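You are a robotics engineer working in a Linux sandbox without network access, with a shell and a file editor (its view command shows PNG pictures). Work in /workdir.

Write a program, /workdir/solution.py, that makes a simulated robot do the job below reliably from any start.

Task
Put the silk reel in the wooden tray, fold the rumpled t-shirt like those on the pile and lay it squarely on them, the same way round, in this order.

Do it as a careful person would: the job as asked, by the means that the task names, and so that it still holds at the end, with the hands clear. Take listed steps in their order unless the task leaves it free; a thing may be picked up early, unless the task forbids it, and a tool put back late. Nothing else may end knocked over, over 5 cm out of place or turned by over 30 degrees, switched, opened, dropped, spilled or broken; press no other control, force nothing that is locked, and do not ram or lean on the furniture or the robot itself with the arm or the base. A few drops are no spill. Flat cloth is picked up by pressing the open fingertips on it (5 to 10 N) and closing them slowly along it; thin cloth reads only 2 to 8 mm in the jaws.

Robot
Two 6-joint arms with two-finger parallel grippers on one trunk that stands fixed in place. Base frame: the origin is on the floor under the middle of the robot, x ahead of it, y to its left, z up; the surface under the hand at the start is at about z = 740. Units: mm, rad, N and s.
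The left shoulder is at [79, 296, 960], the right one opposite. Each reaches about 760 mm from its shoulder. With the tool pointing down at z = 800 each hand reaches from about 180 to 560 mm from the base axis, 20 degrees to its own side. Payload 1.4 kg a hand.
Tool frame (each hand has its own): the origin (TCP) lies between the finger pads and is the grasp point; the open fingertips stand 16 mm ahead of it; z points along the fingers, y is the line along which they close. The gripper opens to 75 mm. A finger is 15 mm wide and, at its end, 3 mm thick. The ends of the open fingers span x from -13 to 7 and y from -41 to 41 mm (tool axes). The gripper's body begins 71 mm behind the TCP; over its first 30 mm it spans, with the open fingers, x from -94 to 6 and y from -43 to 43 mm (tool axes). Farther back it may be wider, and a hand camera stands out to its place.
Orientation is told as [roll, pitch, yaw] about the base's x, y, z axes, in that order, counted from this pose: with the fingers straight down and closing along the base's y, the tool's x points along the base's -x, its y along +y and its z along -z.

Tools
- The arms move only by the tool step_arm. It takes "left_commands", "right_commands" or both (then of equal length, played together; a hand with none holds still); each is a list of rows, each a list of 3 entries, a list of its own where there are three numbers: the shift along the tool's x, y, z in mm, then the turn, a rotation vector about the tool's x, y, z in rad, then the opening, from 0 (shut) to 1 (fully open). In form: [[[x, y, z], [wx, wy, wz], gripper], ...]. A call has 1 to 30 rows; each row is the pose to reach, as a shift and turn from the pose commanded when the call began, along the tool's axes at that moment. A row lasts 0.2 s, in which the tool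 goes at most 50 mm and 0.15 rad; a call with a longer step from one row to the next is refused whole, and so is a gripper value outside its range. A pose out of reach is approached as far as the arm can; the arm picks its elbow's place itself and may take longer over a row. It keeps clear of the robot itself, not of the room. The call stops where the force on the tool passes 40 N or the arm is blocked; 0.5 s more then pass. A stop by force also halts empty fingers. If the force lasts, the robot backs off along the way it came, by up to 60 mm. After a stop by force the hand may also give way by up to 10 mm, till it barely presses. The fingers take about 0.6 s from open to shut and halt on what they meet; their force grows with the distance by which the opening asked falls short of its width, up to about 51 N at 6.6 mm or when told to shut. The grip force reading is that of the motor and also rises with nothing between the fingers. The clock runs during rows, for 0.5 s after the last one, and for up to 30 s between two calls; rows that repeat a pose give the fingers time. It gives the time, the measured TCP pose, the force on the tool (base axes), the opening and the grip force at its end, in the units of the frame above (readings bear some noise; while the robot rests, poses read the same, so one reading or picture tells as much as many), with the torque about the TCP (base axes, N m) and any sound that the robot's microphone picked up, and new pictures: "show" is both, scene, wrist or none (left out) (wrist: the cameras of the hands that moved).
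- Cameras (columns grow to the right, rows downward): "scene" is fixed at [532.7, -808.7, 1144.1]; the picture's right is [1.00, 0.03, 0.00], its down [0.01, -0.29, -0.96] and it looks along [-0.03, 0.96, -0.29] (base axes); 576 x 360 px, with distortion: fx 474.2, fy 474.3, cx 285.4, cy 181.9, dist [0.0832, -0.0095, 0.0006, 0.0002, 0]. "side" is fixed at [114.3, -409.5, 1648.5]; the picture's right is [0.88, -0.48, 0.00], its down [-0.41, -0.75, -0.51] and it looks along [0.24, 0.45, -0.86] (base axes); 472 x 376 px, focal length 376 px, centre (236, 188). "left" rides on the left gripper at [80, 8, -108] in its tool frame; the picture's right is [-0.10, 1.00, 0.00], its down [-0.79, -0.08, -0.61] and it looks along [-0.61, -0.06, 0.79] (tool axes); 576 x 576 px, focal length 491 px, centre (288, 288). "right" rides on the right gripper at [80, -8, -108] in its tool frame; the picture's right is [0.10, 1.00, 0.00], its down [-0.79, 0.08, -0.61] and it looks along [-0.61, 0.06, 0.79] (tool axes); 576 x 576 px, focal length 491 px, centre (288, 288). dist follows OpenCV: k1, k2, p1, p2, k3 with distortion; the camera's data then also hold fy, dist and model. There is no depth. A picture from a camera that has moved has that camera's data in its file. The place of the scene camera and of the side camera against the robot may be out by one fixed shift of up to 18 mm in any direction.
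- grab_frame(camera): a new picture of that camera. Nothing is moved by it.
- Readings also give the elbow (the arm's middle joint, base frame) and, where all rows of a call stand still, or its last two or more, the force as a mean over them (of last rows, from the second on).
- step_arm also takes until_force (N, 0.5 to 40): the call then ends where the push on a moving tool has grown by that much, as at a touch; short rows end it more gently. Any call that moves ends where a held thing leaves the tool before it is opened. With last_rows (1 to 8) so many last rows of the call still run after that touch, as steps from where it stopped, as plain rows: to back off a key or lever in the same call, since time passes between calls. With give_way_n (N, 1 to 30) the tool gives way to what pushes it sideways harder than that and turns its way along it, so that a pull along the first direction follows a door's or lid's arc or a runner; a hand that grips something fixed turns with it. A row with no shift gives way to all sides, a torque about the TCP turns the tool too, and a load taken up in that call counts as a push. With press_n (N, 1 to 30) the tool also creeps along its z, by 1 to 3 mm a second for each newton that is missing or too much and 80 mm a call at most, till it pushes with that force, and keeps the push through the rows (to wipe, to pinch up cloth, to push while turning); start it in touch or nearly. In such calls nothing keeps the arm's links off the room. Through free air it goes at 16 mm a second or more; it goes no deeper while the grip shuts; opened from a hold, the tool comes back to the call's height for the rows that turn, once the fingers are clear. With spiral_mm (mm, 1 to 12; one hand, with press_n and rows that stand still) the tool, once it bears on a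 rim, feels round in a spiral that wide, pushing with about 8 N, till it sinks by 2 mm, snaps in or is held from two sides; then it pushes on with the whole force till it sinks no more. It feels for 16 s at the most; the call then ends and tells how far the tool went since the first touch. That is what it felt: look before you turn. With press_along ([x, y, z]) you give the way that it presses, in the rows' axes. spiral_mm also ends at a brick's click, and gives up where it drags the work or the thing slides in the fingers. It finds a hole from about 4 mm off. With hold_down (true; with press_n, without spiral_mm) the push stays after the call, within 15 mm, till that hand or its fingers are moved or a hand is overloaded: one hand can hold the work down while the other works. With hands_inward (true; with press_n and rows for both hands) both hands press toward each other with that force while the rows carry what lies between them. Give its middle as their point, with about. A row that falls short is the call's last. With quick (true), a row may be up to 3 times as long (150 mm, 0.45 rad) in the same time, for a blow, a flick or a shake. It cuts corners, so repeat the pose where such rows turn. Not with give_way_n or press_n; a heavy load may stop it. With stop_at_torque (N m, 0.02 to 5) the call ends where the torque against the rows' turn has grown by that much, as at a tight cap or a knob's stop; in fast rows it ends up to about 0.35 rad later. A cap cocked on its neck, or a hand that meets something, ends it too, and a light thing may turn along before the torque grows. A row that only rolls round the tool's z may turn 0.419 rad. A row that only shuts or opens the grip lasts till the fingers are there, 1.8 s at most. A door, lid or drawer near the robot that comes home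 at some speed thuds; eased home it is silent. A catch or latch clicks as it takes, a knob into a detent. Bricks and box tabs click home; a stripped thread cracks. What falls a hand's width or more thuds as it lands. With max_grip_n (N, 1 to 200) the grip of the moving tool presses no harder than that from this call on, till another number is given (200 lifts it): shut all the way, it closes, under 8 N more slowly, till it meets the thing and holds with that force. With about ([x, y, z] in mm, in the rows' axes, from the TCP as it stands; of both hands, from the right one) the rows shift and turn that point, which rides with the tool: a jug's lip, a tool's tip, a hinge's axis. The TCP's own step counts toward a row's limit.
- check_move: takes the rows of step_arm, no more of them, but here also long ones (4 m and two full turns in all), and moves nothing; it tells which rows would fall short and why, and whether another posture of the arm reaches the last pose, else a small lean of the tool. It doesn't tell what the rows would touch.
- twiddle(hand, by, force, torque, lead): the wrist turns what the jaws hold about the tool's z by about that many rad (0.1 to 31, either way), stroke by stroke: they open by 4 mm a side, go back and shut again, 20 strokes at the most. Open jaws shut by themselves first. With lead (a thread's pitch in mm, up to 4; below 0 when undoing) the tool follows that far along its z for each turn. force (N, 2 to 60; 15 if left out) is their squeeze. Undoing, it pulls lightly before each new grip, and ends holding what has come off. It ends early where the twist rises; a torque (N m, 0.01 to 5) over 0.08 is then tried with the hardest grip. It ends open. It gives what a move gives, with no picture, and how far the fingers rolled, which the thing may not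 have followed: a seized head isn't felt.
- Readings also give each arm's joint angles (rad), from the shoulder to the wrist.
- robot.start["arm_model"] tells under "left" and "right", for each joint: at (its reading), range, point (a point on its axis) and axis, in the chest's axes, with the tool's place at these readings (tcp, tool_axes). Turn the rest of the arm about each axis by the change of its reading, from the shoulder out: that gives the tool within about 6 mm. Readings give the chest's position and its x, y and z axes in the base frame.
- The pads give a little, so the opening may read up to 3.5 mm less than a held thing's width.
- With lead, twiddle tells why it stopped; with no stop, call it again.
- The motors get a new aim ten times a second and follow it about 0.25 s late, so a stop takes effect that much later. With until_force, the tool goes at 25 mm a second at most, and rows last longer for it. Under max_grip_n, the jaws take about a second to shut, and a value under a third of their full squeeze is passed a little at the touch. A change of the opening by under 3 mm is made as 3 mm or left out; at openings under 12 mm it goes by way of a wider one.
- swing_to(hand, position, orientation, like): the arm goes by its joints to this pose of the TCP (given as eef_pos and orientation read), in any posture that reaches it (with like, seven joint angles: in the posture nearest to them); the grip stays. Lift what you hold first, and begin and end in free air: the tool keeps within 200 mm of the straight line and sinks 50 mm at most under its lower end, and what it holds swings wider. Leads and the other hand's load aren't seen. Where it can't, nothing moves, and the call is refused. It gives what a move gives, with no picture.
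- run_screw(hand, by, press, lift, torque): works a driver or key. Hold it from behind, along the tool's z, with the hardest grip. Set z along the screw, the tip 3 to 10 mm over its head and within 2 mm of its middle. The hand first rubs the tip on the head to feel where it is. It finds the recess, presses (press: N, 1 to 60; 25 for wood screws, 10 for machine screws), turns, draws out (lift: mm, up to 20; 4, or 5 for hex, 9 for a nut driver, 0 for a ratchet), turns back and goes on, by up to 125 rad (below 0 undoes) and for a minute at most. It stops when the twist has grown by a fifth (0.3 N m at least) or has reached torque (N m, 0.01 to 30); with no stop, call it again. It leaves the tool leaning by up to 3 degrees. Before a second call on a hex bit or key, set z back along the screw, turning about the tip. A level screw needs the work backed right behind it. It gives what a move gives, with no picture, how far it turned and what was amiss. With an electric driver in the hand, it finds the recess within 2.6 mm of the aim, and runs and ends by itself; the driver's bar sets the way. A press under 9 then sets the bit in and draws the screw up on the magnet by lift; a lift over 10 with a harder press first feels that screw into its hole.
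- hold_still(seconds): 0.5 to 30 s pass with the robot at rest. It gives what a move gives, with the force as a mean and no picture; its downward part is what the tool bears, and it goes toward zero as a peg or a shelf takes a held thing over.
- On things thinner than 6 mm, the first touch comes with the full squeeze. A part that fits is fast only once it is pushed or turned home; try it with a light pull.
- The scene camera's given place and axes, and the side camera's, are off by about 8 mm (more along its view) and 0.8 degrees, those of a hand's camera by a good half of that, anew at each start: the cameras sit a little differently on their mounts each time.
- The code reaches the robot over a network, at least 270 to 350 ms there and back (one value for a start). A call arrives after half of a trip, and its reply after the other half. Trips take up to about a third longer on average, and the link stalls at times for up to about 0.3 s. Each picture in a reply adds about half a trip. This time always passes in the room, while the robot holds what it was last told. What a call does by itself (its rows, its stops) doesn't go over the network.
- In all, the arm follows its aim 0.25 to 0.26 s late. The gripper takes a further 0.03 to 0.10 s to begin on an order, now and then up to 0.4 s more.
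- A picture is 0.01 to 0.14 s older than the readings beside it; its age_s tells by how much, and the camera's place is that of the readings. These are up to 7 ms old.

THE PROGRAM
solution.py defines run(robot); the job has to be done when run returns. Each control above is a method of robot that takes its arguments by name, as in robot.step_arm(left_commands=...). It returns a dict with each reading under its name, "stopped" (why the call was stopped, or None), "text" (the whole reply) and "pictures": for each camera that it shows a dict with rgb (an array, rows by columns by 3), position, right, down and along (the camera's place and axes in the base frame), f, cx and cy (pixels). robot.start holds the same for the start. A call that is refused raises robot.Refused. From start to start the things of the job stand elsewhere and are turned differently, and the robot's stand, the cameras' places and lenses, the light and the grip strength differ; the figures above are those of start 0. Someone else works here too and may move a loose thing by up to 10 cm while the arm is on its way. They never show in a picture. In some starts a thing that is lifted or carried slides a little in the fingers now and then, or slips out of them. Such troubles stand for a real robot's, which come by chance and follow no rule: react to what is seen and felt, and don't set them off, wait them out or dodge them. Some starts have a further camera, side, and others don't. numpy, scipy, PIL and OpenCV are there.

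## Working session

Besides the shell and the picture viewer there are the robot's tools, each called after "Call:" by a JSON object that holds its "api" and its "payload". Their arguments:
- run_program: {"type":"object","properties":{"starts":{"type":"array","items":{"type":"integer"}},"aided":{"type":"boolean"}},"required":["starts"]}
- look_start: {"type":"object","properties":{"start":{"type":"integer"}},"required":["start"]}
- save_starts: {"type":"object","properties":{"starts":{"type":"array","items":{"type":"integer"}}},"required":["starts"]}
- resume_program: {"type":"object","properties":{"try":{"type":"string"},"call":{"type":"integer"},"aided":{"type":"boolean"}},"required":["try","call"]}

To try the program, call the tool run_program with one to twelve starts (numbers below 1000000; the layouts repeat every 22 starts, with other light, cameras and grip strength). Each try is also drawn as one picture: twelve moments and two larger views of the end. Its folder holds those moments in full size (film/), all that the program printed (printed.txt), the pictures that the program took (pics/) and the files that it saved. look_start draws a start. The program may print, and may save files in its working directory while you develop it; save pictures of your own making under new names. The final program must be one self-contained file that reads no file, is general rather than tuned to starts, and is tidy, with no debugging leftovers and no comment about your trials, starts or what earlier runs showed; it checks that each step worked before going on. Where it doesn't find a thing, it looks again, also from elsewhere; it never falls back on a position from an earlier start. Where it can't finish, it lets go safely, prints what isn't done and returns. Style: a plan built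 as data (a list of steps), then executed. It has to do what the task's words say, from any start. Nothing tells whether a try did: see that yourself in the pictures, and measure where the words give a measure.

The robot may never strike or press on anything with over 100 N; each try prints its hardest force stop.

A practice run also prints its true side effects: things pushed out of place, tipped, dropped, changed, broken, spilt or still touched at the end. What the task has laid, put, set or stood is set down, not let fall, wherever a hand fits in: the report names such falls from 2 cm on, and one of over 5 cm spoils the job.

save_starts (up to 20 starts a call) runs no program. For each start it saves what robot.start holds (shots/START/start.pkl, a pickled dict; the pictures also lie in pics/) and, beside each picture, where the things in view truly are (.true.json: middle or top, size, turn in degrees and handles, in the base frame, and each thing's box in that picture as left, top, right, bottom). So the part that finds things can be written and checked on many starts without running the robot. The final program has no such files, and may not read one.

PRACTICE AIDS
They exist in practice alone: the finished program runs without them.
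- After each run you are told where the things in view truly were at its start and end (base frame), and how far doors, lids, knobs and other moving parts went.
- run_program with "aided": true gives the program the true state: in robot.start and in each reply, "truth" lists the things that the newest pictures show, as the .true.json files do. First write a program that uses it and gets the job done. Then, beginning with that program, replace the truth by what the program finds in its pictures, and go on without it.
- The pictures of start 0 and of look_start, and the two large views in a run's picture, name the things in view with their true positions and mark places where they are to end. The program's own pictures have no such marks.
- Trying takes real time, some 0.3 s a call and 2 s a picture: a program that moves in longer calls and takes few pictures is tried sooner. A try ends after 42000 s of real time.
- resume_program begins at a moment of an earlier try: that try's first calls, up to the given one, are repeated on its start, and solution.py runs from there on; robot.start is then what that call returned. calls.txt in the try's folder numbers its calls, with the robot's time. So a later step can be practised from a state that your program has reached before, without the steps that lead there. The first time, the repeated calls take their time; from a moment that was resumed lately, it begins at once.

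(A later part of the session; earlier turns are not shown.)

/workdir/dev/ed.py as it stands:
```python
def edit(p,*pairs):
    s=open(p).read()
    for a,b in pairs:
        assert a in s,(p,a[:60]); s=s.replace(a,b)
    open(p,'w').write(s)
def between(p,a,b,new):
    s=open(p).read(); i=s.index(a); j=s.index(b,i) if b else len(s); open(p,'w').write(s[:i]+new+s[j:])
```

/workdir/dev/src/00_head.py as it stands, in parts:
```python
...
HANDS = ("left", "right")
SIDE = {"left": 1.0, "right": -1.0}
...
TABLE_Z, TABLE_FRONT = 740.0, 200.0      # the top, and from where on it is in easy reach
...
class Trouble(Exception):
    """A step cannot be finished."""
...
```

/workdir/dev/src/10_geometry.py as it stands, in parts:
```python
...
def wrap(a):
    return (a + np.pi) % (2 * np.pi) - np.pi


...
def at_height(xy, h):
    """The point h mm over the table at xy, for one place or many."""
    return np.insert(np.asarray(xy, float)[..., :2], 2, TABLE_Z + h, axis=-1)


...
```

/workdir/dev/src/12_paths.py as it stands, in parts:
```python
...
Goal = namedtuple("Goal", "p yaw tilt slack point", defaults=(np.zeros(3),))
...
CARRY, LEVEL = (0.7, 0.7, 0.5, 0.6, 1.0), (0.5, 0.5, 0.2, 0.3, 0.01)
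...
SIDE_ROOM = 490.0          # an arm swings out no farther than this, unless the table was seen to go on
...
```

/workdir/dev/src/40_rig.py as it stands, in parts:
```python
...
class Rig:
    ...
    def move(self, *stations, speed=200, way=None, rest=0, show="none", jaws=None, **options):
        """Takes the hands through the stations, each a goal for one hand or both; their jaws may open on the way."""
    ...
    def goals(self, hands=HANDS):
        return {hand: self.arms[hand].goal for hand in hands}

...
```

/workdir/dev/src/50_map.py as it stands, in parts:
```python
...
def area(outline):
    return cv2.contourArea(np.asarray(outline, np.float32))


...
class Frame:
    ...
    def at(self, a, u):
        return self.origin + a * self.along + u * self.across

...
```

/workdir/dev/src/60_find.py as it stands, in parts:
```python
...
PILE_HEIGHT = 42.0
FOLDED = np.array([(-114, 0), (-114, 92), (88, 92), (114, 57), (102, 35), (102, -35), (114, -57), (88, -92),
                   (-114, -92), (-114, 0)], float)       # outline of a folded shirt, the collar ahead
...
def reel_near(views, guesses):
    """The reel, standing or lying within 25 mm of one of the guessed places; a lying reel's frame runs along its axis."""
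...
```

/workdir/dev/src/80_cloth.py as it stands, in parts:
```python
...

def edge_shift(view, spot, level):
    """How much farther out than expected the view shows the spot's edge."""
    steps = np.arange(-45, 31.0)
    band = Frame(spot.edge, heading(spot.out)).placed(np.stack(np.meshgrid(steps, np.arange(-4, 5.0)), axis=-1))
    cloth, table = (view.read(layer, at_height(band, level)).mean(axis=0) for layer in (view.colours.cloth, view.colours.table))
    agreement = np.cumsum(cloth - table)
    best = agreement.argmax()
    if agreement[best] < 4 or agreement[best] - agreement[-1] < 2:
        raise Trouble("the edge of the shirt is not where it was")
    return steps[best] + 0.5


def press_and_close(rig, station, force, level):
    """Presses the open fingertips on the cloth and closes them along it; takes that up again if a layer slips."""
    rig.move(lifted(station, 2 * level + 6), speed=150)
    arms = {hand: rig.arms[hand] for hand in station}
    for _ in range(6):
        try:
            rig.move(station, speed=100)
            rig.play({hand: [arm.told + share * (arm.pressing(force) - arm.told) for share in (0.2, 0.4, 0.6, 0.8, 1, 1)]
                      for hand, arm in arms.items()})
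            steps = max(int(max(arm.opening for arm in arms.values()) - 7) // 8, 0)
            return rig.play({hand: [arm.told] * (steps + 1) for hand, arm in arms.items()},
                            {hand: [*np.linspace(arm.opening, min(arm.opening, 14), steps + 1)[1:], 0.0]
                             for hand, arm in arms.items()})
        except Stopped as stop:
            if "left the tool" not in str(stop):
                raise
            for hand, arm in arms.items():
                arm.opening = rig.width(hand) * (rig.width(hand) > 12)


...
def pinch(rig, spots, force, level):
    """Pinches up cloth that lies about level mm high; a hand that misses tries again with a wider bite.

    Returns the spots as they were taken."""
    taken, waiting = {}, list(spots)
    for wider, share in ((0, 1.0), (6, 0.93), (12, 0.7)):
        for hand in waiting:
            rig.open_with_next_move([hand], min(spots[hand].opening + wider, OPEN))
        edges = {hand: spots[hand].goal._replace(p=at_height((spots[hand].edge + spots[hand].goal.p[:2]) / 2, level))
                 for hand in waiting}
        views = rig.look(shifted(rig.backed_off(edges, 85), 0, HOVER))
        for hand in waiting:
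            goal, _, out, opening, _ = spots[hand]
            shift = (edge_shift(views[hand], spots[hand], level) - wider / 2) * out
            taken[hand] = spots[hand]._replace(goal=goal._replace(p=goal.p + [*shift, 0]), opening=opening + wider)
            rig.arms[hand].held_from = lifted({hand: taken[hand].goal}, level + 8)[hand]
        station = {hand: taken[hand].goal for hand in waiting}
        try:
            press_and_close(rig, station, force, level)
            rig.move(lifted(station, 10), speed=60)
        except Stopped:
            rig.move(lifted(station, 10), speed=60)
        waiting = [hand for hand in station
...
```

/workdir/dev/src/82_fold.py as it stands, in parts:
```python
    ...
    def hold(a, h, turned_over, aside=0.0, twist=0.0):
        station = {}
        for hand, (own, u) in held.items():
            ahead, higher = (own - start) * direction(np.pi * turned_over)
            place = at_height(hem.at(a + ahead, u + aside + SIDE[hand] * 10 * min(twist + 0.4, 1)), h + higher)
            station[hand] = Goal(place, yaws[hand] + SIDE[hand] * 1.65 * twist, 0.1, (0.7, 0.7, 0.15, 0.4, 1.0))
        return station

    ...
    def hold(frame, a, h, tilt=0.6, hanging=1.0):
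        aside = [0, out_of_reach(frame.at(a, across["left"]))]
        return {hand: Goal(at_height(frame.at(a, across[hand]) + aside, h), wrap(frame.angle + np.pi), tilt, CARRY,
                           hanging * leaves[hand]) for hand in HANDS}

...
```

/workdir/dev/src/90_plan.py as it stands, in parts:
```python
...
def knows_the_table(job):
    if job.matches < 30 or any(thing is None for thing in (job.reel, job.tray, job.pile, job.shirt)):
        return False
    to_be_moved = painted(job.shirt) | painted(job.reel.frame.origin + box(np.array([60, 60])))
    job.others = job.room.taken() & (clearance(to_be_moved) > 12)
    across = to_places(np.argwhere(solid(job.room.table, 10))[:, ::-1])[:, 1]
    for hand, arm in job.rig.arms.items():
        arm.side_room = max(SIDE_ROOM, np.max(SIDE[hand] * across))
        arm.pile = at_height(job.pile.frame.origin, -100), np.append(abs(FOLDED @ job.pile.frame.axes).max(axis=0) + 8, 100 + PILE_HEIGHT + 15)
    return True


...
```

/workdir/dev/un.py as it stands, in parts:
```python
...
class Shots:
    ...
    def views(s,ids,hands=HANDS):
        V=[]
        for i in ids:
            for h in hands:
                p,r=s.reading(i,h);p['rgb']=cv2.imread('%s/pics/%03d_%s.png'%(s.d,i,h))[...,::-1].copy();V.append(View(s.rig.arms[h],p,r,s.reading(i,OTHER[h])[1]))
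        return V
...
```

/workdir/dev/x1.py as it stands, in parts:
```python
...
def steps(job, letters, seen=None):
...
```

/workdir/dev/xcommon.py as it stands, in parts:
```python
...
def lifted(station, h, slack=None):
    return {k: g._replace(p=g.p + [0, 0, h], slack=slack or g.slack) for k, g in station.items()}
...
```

```bash
cd /workdir/dev; cp -r src old/src11; cat > /tmp/e.py <<'EOF'
from ed import edit
edit('src/80_cloth.py',
("""    taken, waiting = {}, list(spots)
    for wider, share in ((0, 1.0), (6, 0.93), (12, 0.7)):
""","""    taken, waiting, shifts = {}, list(spots), {}
    for wider, harder, share in ((0, 0, 1.0), (6, 2, 0.93), (12, 4, 0.7)):
"""),
("""            shift = (edge_shift(views[hand], spots[hand], level) - wider / 2) * out
""","""            shifts[hand] = edge_shift(views[hand], spots[hand], level, shifts.get(hand))
            shift = (shifts[hand] - wider / 2) * out
"""),
("press_and_close(rig, station, force, level)\n            rig.move(lifted(station, 10), speed=60)\n        except","press_and_close(rig, station, force + harder, level)\n            rig.move(lifted(station, 10), speed=60)\n        except"),
("""def edge_shift(view, spot, level):
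    \"\"\"How much farther out than expected the view shows the spot's edge.\"\"\"
""","""def edge_shift(view, spot, level, last_seen=None):
    \"\"\"How much farther out than expected the view shows the spot's edge.\"\"\"
"""),
("""    if agreement[best] < 4 or agreement[best] - agreement[-1] < 2:
        raise Trouble("the edge of the shirt is not where it was")
    return steps[best] + 0.5
""","""    if agreement[best] >= 4 and agreement[best] - agreement[-1] >= 2:
        return steps[best] + 0.5
    if last_seen is None:
        raise Trouble("the edge of the shirt is not where it was")
    return last_seen
"""))
EOF
PYTHONPATH=. python3 /tmp/e.py; cat build.sh; cat un.py; tail -30 x1.py
```

```text
#!/bin/bash
# usage: build.sh [experiment files...]; without any, the final program
cd /workdir/dev
if [ $# -eq 0 ]; then cat src/*.py > ../solution.py; else cat src/*.py harness.py "$@" > ../solution.py; fi
python3 -c "import ast;ast.parse(open('/workdir/solution.py').read())"
# offline views of unaided tries
from rec import *
import json,re
ST=pickle.load(open('/workdir/shots/0/start.pkl','rb'))
class Shots:
    def __init__(s,d):
        f=Fake();f.start=ST;s.rig=Rig(f);s.d=d;s.mount={v.arm.hand:v.mount for v in s.rig.views()}
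        s.ids=sorted(int(os.path.basename(p)[:3]) for p in glob.glob(d+'/pics/*_left.png'))
        if os.path.exists(d+'/cal.pkl'):
            for h,(e,c) in pickle.load(open(d+'/cal.pkl','rb')).items(): s.rig.arms[h].errors,s.rig.arms[h].clear=e,c
        else:
            calibrate(s.rig.arms,s.views(s.ids[:9]));pickle.dump({h:(a.errors,a.clear) for h,a in s.rig.arms.items()},open(d+'/cal.pkl','wb'))
    def reading(s,i,h):
        p={k:np.array(v) for k,v in json.load(open('%s/pics/%03d_%s.json'%(s.d,i,h))).items()}
        R=Rotation.from_matrix(np.column_stack([p['right'],p['down'],p['along']])@s.mount[h].R.T).as_matrix();return p,Pose(p['position']-R@s.mount[h].p,R)
    def views(s,ids,hands=HANDS):
        V=[]
        for i in ids:
            for h in hands:
                p,r=s.reading(i,h);p['rgb']=cv2.imread('%s/pics/%03d_%s.png'%(s.d,i,h))[...,::-1].copy();V.append(View(s.rig.arms[h],p,r,s.reading(i,OTHER[h])[1]))
        return V
def upright(views, F, a0, a1, u0, u1, h, k=1.0):
    A_, U = np.meshgrid(np.arange(a1, a0, -1 / k), np.arange(u1, u0, -1 / k), indexing='ij'); P = at_height(F.placed(np.dstack([A_, U])), h)
    acc, W = 0, 1e-20
    for v in views:
        px = v.project(P).astype('f4'); d = np.linalg.norm(P - v.camera.p, axis=2)
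        w = cv2.remap(cv2.distanceTransform(v.clear(), cv2.DIST_L2, 3).clip(0, 25) / 25, px, None, 1) * ((v.camera.p[2] - P[..., 2]) / d) ** 8 * (300 / d) ** 2
        w = w ** 4; acc = acc + cv2.remap(v.rgb, px, None, 1) * w[..., None]; W = W + w
    return np.ascontiguousarray((acc / W[..., None]).astype('u1')[..., ::-1])
def stages(S):
    Z={i:[S.reading(i,h)[1].p for h in HANDS] for i in S.ids}
    low=[i for i in S.ids[9:] if max(Z[i][0][2],Z[i][1][2])<865]
    parked=lambda i:norm(Z[i][0]-viewpoint('left',*PARKING).p)<40
    after=[i for i in S.ids if i>low[0] and parked(i)]
    p0=after[0];dp=[i for i in low if i>p0][0]
    return dict(low=low,c=[i for i in S.ids if max(j for j in low if j<p0)<i<p0],pile=[i for i in after if i<dp][-2:],pinch=dp,d=[i for i in after if i>dp][:2],e=[i for i in after if i>dp][:4][-2:])
if __name__=='__main__':
    C,E=[],[];LAY=json.load(open('layouts.json'))
    for d in sorted(glob.glob('/workdir/runs/%03d_start*'%int(sys.argv[1])),key=lambda d:int(d.split('start')[1])):
        n=int(d.split('start')[1]);S=Shots(d)
        try: st=stages(S)
        except IndexError: print(n,'incomplete');continue
        pile=find_pile(S.views(st['pile'],['right'])).frame
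        V=S.views(st['c']);o=outlines(solid(TableMap(V,14).cloth&(clearance(painted(pile.placed(FOLDED)))>22),4),15000)[0]
        r=[S.reading(st['pinch'],h)[1].p for h in HANDS];F=Frame(o.mean(0),heading(r[0]-r[1])-np.pi/2)
        C.append(upright(V,F,-150,150,-130,130,18));V=S.views(st['e'],['right']);im=upright(V,pile,-150,150,-130,130,62)
        cv2.polylines(im,[np.int32([130,150]-FOLDED[:,::-1])],True,(255,0,0),1);E.append(im)
        P=pile.of(outlines(solid(TableMap(V,62).cloth,4),15000)[0]);print(n,n%22,'extent',P.min(0).round(),P.max(0).round(),st if len(sys.argv)>2 else '')
        for im in (C[-1],E[-1]): cv2.putText(im,str(n),(2,14),0,.5,(0,0,255),2)
    for T,f in ((C,'t.png'),(E,'u.png')): T+=[0*T[0]]*(-len(T)%6);cv2.imwrite(f,np.vstack([np.hstack(T[i:i+6]) for i in range(0,len(T),6)]))
wrapped('stroke_collar', None, _before_stroke)
FILM = []
def shot(label):
    P = np.array(json.load(open('/workdir/dev/layouts.json'))[str(START % 22)]['folded']['centre'][:2] + [782])
    p = TAP.grab_frame(camera='scene')['pictures']['scene']; d = P + [55, 0, 25] - p['position']
    u, v = (int(c + p['f'] * (d @ p[k]) / (d @ p['along'])) for c, k in ((p['cx'], 'right'), (p['cy'], 'down'))); k = int(85 * p['f'] / (d @ p['along']))
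    im = cv2.resize(np.pad(p['rgb'][..., ::-1], ((200, 200), (200, 200), (0, 0)))[v + 200 - k:v + 200 + k, u + 200 - k:u + 200 + k], (300, 300), interpolation=cv2.INTER_CUBIC)
    cv2.putText(im, label, (3, 14), 0, .5, (0, 0, 255), 1); T = TAP.thing('rumpled')[0]
    FILM.append(im)
    log('  film', label, 'neck', short(T['neck'] - P), 'fold', short(np.sort(np.array(T['corners'])[:, 0])[:2] - P[0]), where(JOB.rig))
    cv2.imwrite('f_side.jpg', np.hstack(FILM))
def nudge(da=0, du=0, dh=0, tilt=None, hands=HANDS, **k):
    rig, F = JOB.rig, JOB.pile.frame
    rig.move({h: g._replace(p=g.p + [*(da * F.along + SIDE[h] * du * F.across), dh], slack=CARRY, yaw=wrap(F.angle) + FOLD_TURN, tilt=0.3 if tilt is None else tilt[HANDS.index(h)]) for h, g in rig.goals(hands).items()}, **{'speed': 40, **k})
def release(back=0, tilt=None):
    JOB.rig.set_jaws(HANDS, [18.0]); shot('loose'); nudge(-back / 2, 15, speed=25, jaws=34.0, tilt=tilt); shot('half'); nudge(-back / 2, 15, speed=25, jaws=50.0, tilt=tilt); shot('spread'); let_go(JOB.rig, 50.0); exam('D')
def print_at(views, F):
    out = []
    for v in views:
        r, g, b = cv2.split(cv2.GaussianBlur(v.rgb, (0, 0), 1.0).astype(np.float32) + 4)
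        m = (np.log(r / g) > np.maximum(0.4, 0.34 + 0.75 * np.log(g / b))) & v.colours.cloth & (v.clear() > 0)
        P = F.of(v.to_plane(np.argwhere(m)[:, ::-1], PILE_HEIGHT + 18)); P = P[(abs(P) < 110).all(axis=1)]
        out.append(short(P.mean(axis=0)) + '%d' % len(P) if len(P) else '-')
    return out
def exam(tag):
    F = JOB.pile.frame; views = inspect(JOB.rig, 'right', F.at(0, 0), 60); im = upright(views, F, -140, 140, -130, 130, 58)
    cv2.polylines(im, [np.int32([130, 140] - FOLDED[:, ::-1])], True, (255, 0, 0), 1)
    cv2.imwrite('e_%03d_%s.jpg' % (TAP.n, tag), im); G = Frame(json.load(open('/workdir/dev/layouts.json'))[str(START % 22)]['folded']['centre'], 0)
    for T in TAP.thing('rumpled'): log('  exam', tag, 'top', T['top_z'] - 782, 'z', T['centre'][2] - 782, 'box', short(G.of(T['corners'])), 'neck', short(G.of(T['neck'])), 'own', short(G.of(T['own_corners'])), 'pile', *[short(G.of(t['centre'])) for t in TAP.thing('folded')[:1]], 'print', *print_at(views, F))
PLANS = {None: ("SRABCDE", "")}
```

```bash
cd /workdir/dev; cat src/00_head.py src/40_rig.py src/70_reel.py
```

```text
"""Put the silk reel in the tray, fold the t-shirt and lay it on the pile."""
from collections import namedtuple
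from contextlib import suppress
from itertools import product

import cv2
import numpy as np
from scipy.linalg import block_diag
from scipy.ndimage import map_coordinates
from scipy.optimize import least_squares
from scipy.spatial.transform import Rotation

cv2.setNumThreads(1)

HANDS = ("left", "right")
SIDE = {"left": 1.0, "right": -1.0}
OTHER = {"left": "right", "right": "left"}
TABLE_Z, TABLE_FRONT = 740.0, 200.0      # the top, and from where on it is in easy reach
OPEN = 75.0


class Trouble(Exception):
    """A step cannot be finished."""


class Stopped(Trouble):
    """A move was cut short."""


# ---------------------------------------------------------------- moving the arms

ROW_TIME, ROW_SHIFT, ROW_TURN = 0.2, 46.0, 0.135
JOINT_STIFFNESS = np.array([80.0, 80.0, 80.0, 10.0, 10.0, 10.0])        # N m per rad
JOINT_FRICTION = np.array([0.004, 0.013, 0.008, 0.007, 0.006, 0.006])   # by which a joint trails its command, in rad


class Arm:
    """What is known of one arm: its errors, the angles q that it should read, and those that it was told."""

    def __init__(self, hand, q, opening):
        self.hand, self.opening = hand, opening
        self.errors, self.clear, self.side_room = USUAL_ERRORS.copy(), None, SIDE_ROOM
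        self.pile, self.held_from = PLATFORM, None
        self.rest_at(q)

    def rest_at(self, q):
        self.q = self.told = q
        tip = self.true_pose(q)
        yaw, tilt = angles_of(tip.R)
        self.goal = Goal(tip.p, q[0] + wrap(yaw - q[0]), tilt, LOOK)

    def true_pose(self, q):
        return forward(self.hand, bent(q, weight_torques(self.hand, q), self.errors))[0]

    def leading(self, path):
        """The commands for a path: they run ahead of it by as much as friction holds the joints back."""
        lead, commands = np.clip(self.told - self.q, -JOINT_FRICTION, JOINT_FRICTION), []
        for before, q in zip([self.q, *path], path):
            lead = np.clip(lead + 1.5 * (q - before), -JOINT_FRICTION, JOINT_FRICTION)
            commands.append(q + lead)
        return commands

    def pressing(self, force):
        """The command that presses the fingertips straight down where they are."""
        tip, origins, frames = forward(self.hand, self.q)
        torques = load_torques(origins, frames, tip.p, force)
        return self.q + torques / JOINT_STIFFNESS + JOINT_FRICTION * np.tanh(torques / 0.1)

    def rows(self, commands, openings):
        start, poses = forward(self.hand, self.told)[0], forward(self.hand, np.array(commands))[0]
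        shifts = (poses.p - poses.R @ TIP - start.p + start.R @ TIP) @ start.R
        return [[shift.tolist(), turn.tolist(), float(opening / OPEN)]
                for shift, turn, opening in zip(shifts, rotvec(start.R.T @ poses.R), openings)]


class Rig:
    """Both arms, moved together along planned paths."""

    def __init__(self, robot):
        self.robot, self.reply = robot, robot.start
        self.arms = {hand: Arm(hand, inverse(hand, self.reading(hand)), OPEN if self.width(hand) > 40 else 0.0)
                     for hand in HANDS}

    def reading(self, hand):
        R = Rotation.from_euler("xyz", self.reply[hand + "_orientation"]).as_matrix() @ DOWN
        return Pose(np.array(self.reply[hand + "_eef_pos"]) + R @ TIP, R)

    def pose(self, hand):
        """Where the fingertips truly are."""
        return self.arms[hand].true_pose(inverse(hand, self.reading(hand)))

    def width(self, hand):
        return self.reply[hand + "_gripper_width"]

    def views(self):
        pictures = self.reply.get("pictures") or {}
        return [View(self.arms[hand], pictures[hand], self.reading(hand), self.reading(OTHER[hand]))
                for hand in HANDS if hand in pictures]

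    def restart(self, hands=HANDS):
        """Sets the commands to where the hands are, so that shifts count from a known pose."""
        for hand in hands:
            pose = self.reading(hand)
            self.arms[hand].rest_at(inverse(hand, pose))
            try:
                self.reply = self.robot.swing_to(hand=hand, position=(pose.p - pose.R @ TIP).tolist(),
                                                 orientation=Rotation.from_matrix(pose.R @ DOWN).as_euler("xyz").tolist())
            except self.robot.Refused:
                continue

    def play(self, commands, openings=None, **options):
        """Runs one call, with a row for each command. Raises Stopped if it is cut short."""
        for hand, track in commands.items():
            arm = self.arms[hand]
            widths = (openings or {}).get(hand, [arm.opening] * len(track))
            options[hand + "_commands"] = arm.rows(track, widths)
            arm.told, arm.opening = track[-1], widths[-1]
        self.reply = self.robot.step_arm(**options)
        stopped = self.reply["stopped"] or next((key for key in self.reply if "out of reach" in key), None)
        if stopped:
            self.restart(commands)
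            raise Stopped(stopped)

    def in_rows(self, path, speed):
        """The commands of both arms for a path, at steps that fit into a row."""
        knots, needs = {}, []
        for index, (hand, arm) in enumerate(self.arms.items()):
            coarse = [arm.told, *arm.leading(path[:, index])]
            knots[hand] = resampled(coarse, np.arange(len(coarse)), np.linspace(0, len(path), 8 * len(path) + 1))
            tips = forward(hand, knots[hand])[0]
            needs += [np.linalg.norm(np.diff(tips.p - tips.R @ TIP, axis=0), axis=1) / min(speed * ROW_TIME, ROW_SHIFT),
                      np.linalg.norm(rotvec(tips.R[:-1].swapaxes(1, 2) @ tips.R[1:]), axis=1) / ROW_TURN]
        times = np.r_[0, np.cumsum(np.max(needs, axis=0) + 1e-4)]
        rows = np.linspace(0, times[-1], int(times[-1]) + 2)[1:]
        return {hand: resampled(knots[hand], times, rows) for hand in HANDS}

    def in_reach(self, commands):
        count = len(commands["left"])
        picked = np.unique(np.linspace(0, count - 1, min(count, 30)).round().astype(int))
        rows = {hand + "_commands": arm.rows(commands[hand][picked], [arm.opening] * 30) for hand, arm in self.arms.items()}
        return "fall short" not in self.robot.check_move(**rows)["text"]

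    def plan(self, stations, way, speed):
        """The knots, path and commands of the first way on which the arms keep well apart, else of the best one."""
        detours, best, widest = [()], None, -np.inf
        if way is ROAM:
            parked = {hand: viewpoint(hand, *PARKING) for hand in stations[0]}
            detours += [(parked,)] + [(parked, {hand: goal}) for hand, goal in stations[0].items() if len(parked) > 1]
        for margin, detour in product((0, 12, 28), detours):
            knots = knots_through(self.arms, (*detour, *stations), way)
            path = smooth_path(self.arms, knots, margin)
            commands = self.in_rows(path, speed)
            gap = ball_gaps(*(ball_centres(hand, commands[hand]) for hand in HANDS), RADII, RADII).min()
            if gap > widest + 3 and self.in_reach(commands):
                best, widest = (knots, path, commands), gap
            if widest > 15:
                break
        if not best:
            raise Trouble("the arms find no way")
        return best

    def move(self, *stations, speed=200, way=None, rest=0, show="none", jaws=None, **options):
        """Takes the hands through the stations, each a goal for one hand or both; their jaws may open on the way."""
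        knots, path, commands = self.plan(stations, way, speed)
        count = len(commands["left"])
        rows = np.minimum(np.arange(count + rest), count - 1)
        parts = np.array_split(rows, -(-len(rows) // 30))
        widths = {hand: np.linspace(arm.opening, jaws if jaws and hand in stations[-1] else arm.opening, count)
                  for hand, arm in self.arms.items()}
        for part in parts:
            self.play({hand: commands[hand][part] for hand in HANDS}, {hand: widths[hand][part] for hand in HANDS},
                      show=show if part is parts[-1] else "none", **options)
        for index, (hand, arm) in enumerate(self.arms.items()):
            arm.q, arm.goal = path[-1, index], knots[hand][-1]

    def set_jaws(self, hands, openings):
        """Steps the jaws through the openings while the hands stand still."""
        with suppress(Stopped):
            self.play({hand: [self.arms[hand].told] * len(openings) for hand in hands}, {hand: openings for hand in hands})

    def look(self, station):
        """Takes the hands to the station, through free air, and returns what their cameras show."""
        self.move(station, speed=230, way=ROAM, rest=1, show="wrist")
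        return {view.arm.hand: view for view in self.views()}

    def backed_off(self, station, distance):
        """The station with each hand drawn back along its fingers."""
        whole = {hand: station.get(hand, arm.goal) for hand, arm in self.arms.items()}
        axes = {hand: self.arms[hand].true_pose(q).R[:, 2] for hand, q in zip(HANDS, postures(self.arms, [whole])[0][0])}
        return {hand: goal._replace(p=goal.p - distance * axes[hand], slack=(*goal.slack[:3], 0.1, goal.slack[4]),
                                    tilt=np.arctan2(axes[hand][:2] @ direction(goal.yaw), -axes[hand][2]))
                for hand, goal in station.items()}

    def goals(self, hands=HANDS):
        return {hand: self.arms[hand].goal for hand in hands}

    def open_with_next_move(self, hands=HANDS, opening=OPEN):
        for hand in hands:
            self.arms[hand].opening = opening


def check_hold(rig, hands=HANDS, least=0.6):
    for hand in hands:
        if rig.width(hand) < least:
            raise Trouble(f"the {hand} hand is empty")


def set_down(rig, station):
    """Lowers what the hands hold until it is felt to rest: it may have slid in the fingers, and a first touch may be friction."""
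    rig.move(lifted(station, 40), speed=120)
    for _ in range(2):
        with suppress(Stopped):
            return rig.move(station, speed=18, rest=1, until_force=12)


def let_go_safely(rig):
    """Takes what the hands hold back to where it lay, opens them there and lifts them clear."""
    shut = {hand: arm.held_from for hand, arm in rig.arms.items() if arm.opening == 0 and arm.held_from}
    loaded = {hand: goal for hand, goal in shut.items() if rig.width(hand) > 0.6}
    empty = {hand: arm.goal for hand, arm in rig.arms.items() if hand not in loaded and arm.goal.p[2] < TABLE_Z + 90}

    def lay_back():
        here = rig.goals(loaded)
        if any(norm((here[hand].p - loaded[hand].p)[:2]) > 20 for hand in loaded):
            rise = max(TABLE_Z + 110 - min(goal.p[2] for goal in here.values()), 0)
            rig.move(lifted(here, rise, CARRY), lifted(loaded, 100), speed=120, way=CARRY)
        set_down(rig, loaded)

    def open_jaws(hands):
        for hand in hands:
            rig.set_jaws([hand], [min(rig.width(hand) + 20, OPEN)])

    for hands, action in ((empty, lambda: open_jaws(empty)), (empty, lambda: rig.move(lifted(empty, 90, CARRY))),
                          (loaded, lay_back), (loaded, lambda: open_jaws(loaded)),
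                          (loaded, lambda: rig.move(lifted(rig.goals(loaded), 90, CARRY)))):
        try:
            if hands:
                action()
        except (Trouble, rig.robot.Refused) as trouble:
            print("While letting go:", trouble)
    rig.open_with_next_move()


# ---------------------------------------------------------------- the reel

EASY_REACH, CARRY_HEIGHT = 650.0, 100.0
FIRM = (0.5, 0.5, 0.1, 0.03, 0.02)


def see_reel(job):
    job.reel = locate(job.rig, "silk reel", find_reel, job.reel, REEL_LENGTH / 2, ASLANT)


def see_tray(job, look=STEEPLY, hand=None):
    job.tray = locate(job.rig, "tray", find_tray, job.tray, TRAY_HEIGHT, look, hand)


def sees_reel_and_tray(job):
    see_tray(job)
    see_reel(job)
    return True


def within_tray(job):
    return bool(np.all(abs(job.tray.frame.of(job.reel.frame.origin)) < TRAY_SIZE / 2 - REEL_RADIUS))


def reel_is_in_tray(job):
    see_reel(job)
    see_tray(job)
    return within_tray(job)


def halfway_place(job):
    """A bare place that both hands reach."""
    places = np.mgrid[400:721:10, -250:251:10].reshape(2, -1).T.astype(float)
    farthest = np.max([np.linalg.norm(places - shoulder(hand)[:2], axis=1) for hand in HANDS], axis=0)
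    room = read_map(clearance(job.room.taken() | ~solid(job.room.seen, 10)), places)
    return places[np.argmin(crowding(room, 55, 10) + crowding(-farthest, -560, 60))]


def reel_hold(hand, place, floor, yaw, tilt):
    """The goal at which the fingers reach past the axis of a reel that rests at the place, so that it cannot shoot out."""
    return Goal(at_height(place + 24 * np.tan(tilt) * direction(yaw), floor + 10), yaw, tilt, FIRM)


def best_hold(rig, hand, reel, target):
    """The yaws at the reel and at the target, and the one tilt for both, that suit the arm best."""
    start = reel.frame.origin
    yaw = facing(hand, start, reel.frame.angle + np.pi / 2) if reel.lying else azimuth(hand, start)
    choices = [(yaw, azimuth(hand, target) + turn, tilt) for turn in (0, -0.6, 0.6, -1.2, 1.2)
               for tilt in (0.3, 0.45, 0.6, 0.75)]
    costs = [postures(rig.arms, [alone(hand, reel_hold(hand, place, 0, choice[end], choice[2])) for choice in choices])[1]
             for end, place in enumerate((start, target))]
    return choices[np.argmin(sum(costs) + [abs(choice[1] - azimuth(hand, target)) for choice in choices])]


def take_reel(job, hand, floor, yaw, tilt):
    rig, place = job.rig, job.reel.frame.origin
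    above = rig.backed_off({hand: reel_hold(hand, place, floor, yaw, tilt)}, 120)[hand]
    seen = reel_near([rig.look(alone(hand, above))[hand]], [place])
    if not seen or not seen.sure or seen.lying != job.reel.lying or norm(seen.frame.origin - place) > 24:
        raise Trouble("the reel is no longer where it was")
    hold = {hand: reel_hold(hand, (place + seen.frame.origin) / 2, floor, yaw, tilt)}
    rig.move(rig.backed_off(hold, 60), hold, speed=100, rest=1)
    rig.arms[hand].held_from = hold[hand]
    rig.set_jaws([hand], [50.0, 42.0, 0.0])
    rig.move(lifted(hold, CARRY_HEIGHT), speed=120)
    check_hold(rig, [hand], REEL_RADIUS)


def is_over_tray(job, view):
    """Whether the view shows no bare table where the tray should be."""
    inside = np.mgrid[-1:1:15j, -1:1:15j].reshape(2, -1).T * (TRAY_SIZE / 2 - 8)
    points = at_height(job.tray.frame.placed(inside), TRAY_HEIGHT / 2)
    return view.read(view.colours.table & (view.clear() > 0), points).mean() < 0.04


def carry_reel(job):
    """Takes the reel toward the tray; where no hand reaches both, to a place from which the other hand can.

    Returns whether it went all the way."""
    rig, start, tray = job.rig, job.reel.frame.origin, job.tray.frame.origin
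    hand = min(HANDS, key=lambda hand: max(reach(hand, start), reach(hand, tray)))
    direct = reach(hand, tray) < EASY_REACH and reach(hand, start) < EASY_REACH + 48
    direct = direct or nearer_hand(start) == nearer_hand(tray) or reach(nearer_hand(tray), start) < EASY_REACH + 40
    hand, target = (hand, tray) if direct else (nearer_hand(start), halfway_place(job))
    yaw, end_yaw, tilt = best_hold(rig, hand, job.reel, target)
    lower = (REEL_LENGTH / 2 - REEL_RADIUS) * job.reel.lying
    take_reel(job, hand, -lower, yaw, tilt)
    for _ in range(4):
        hold = {hand: reel_hold(hand, target, TRAY_FLOOR * direct - lower - 1, end_yaw, tilt)}
        view = rig.look(lifted(hold, CARRY_HEIGHT))[hand]
        check_hold(rig, [hand], REEL_RADIUS)
        if not direct or is_over_tray(job, view):
            break
        see_tray(job, PAST_A_LOAD, hand)
        target = job.tray.frame.origin
    else:
        raise Trouble("the hand does not get over the tray")
    job.reel = job.reel._replace(frame=Frame(target, end_yaw))
    rig.arms[hand].held_from = hold[hand]
    set_down(rig, hold)
    rig.set_jaws([hand], [42.0, 50.0])
    clear = rig.backed_off(rig.goals([hand]), 60)
    rig.move(clear, lifted(clear, 50), speed=120)
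    rig.open_with_next_move()
    return direct


def put_reel_in_tray(job):
    if not within_tray(job) and not carry_reel(job):
        see_reel(job)
        carry_reel(job)
```

```bash
cd /workdir/dev; ./build.sh; awk 'length>130 {print FILENAME": "FNR": "length": "$0}' src/*.py
```

```text
src/60_find.py: 125: 132:     return reel_near(views, [patch.mean(axis=0) for patch in patches if area(patch) < 2500 and patch[:, 0].min() > TABLE_FRONT][:8])
src/80_cloth.py: 90: 131:     swept = {hand: goal._replace(p=goal.p + [*(sweep + SIDE[hand] * apart), 2], slack=CARRY) for hand, goal in rig.goals().items()}
src/82_fold.py: 198: 134:         return (hold(far + (end - far) * share, h, 0.3 + 0.7 * share, aside * min(0.3 + share, 1), twist) for share, h, twist in part)
src/82_fold.py: 274: 131:         return {hand: Goal(at_height(pile.at(a, SIDE[hand] * u), PILE_HEIGHT + 9), wrap(pile.angle), 0.3, CARRY) for hand in HANDS}
src/90_plan.py: 36: 143:         arm.pile = at_height(job.pile.frame.origin, -100), np.append(abs(FOLDED @ job.pile.frame.axes).max(axis=0) + 8, 100 + PILE_HEIGHT + 15)
```

```bash
cd /workdir/dev; cat > /tmp/e.py <<'EOF'
from ed import edit
edit('src/60_find.py',
("""    return reel_near(views, [patch.mean(axis=0) for patch in patches if area(patch) < 2500 and patch[:, 0].min() > TABLE_FRONT][:8])
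""","""    small = [patch.mean(axis=0) for patch in patches if area(patch) < 2500 and patch[:, 0].min() > TABLE_FRONT]
    return reel_near(views, small[:8])
"""))
edit('src/80_cloth.py',
("""    swept = {hand: goal._replace(p=goal.p + [*(sweep + SIDE[hand] * apart), 2], slack=CARRY) for hand, goal in rig.goals().items()}
""","""    swept = {hand: goal._replace(p=goal.p + [*(sweep + SIDE[hand] * apart), 2], slack=CARRY)
             for hand, goal in rig.goals().items()}
"""))
edit('src/82_fold.py',
("""        return (hold(far + (end - far) * share, h, 0.3 + 0.7 * share, aside * min(0.3 + share, 1), twist) for share, h, twist in part)
""","""        return [hold(far + (end - far) * share, h, 0.3 + 0.7 * share, aside * min(0.3 + share, 1), twist)
                for share, h, twist in part]
"""),
("""        return {hand: Goal(at_height(pile.at(a, SIDE[hand] * u), PILE_HEIGHT + 9), wrap(pile.angle), 0.3, CARRY) for hand in HANDS}
""","""        return {hand: Goal(at_height(pile.at(a, SIDE[hand] * u), PILE_HEIGHT + 9), wrap(pile.angle), 0.3, CARRY)
                for hand in HANDS}
"""))
edit('src/90_plan.py',
("""    for hand, arm in job.rig.arms.items():
        arm.side_room = max(SIDE_ROOM, np.max(SIDE[hand] * across))
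        arm.pile = at_height(job.pile.frame.origin, -100), np.append(abs(FOLDED @ job.pile.frame.axes).max(axis=0) + 8, 100 + PILE_HEIGHT + 15)
""","""    half_pile = np.append(abs(FOLDED @ job.pile.frame.axes).max(axis=0) + 8, 100 + PILE_HEIGHT + 15)
    for hand, arm in job.rig.arms.items():
        arm.side_room = max(SIDE_ROOM, np.max(SIDE[hand] * across))
        arm.pile = at_height(job.pile.frame.origin, -100), half_pile
"""))
EOF
PYTHONPATH=. python3 /tmp/e.py; ./build.sh; (timeout 550 python3 fake.py 0 | tail -3) & (timeout 550 python3 fake.py 21 | tail -3); wait
```

```text
The reel is in the tray, and the t-shirt lies folded on the pile.
The reel is in the tray, and the t-shirt lies folded on the pile.
```

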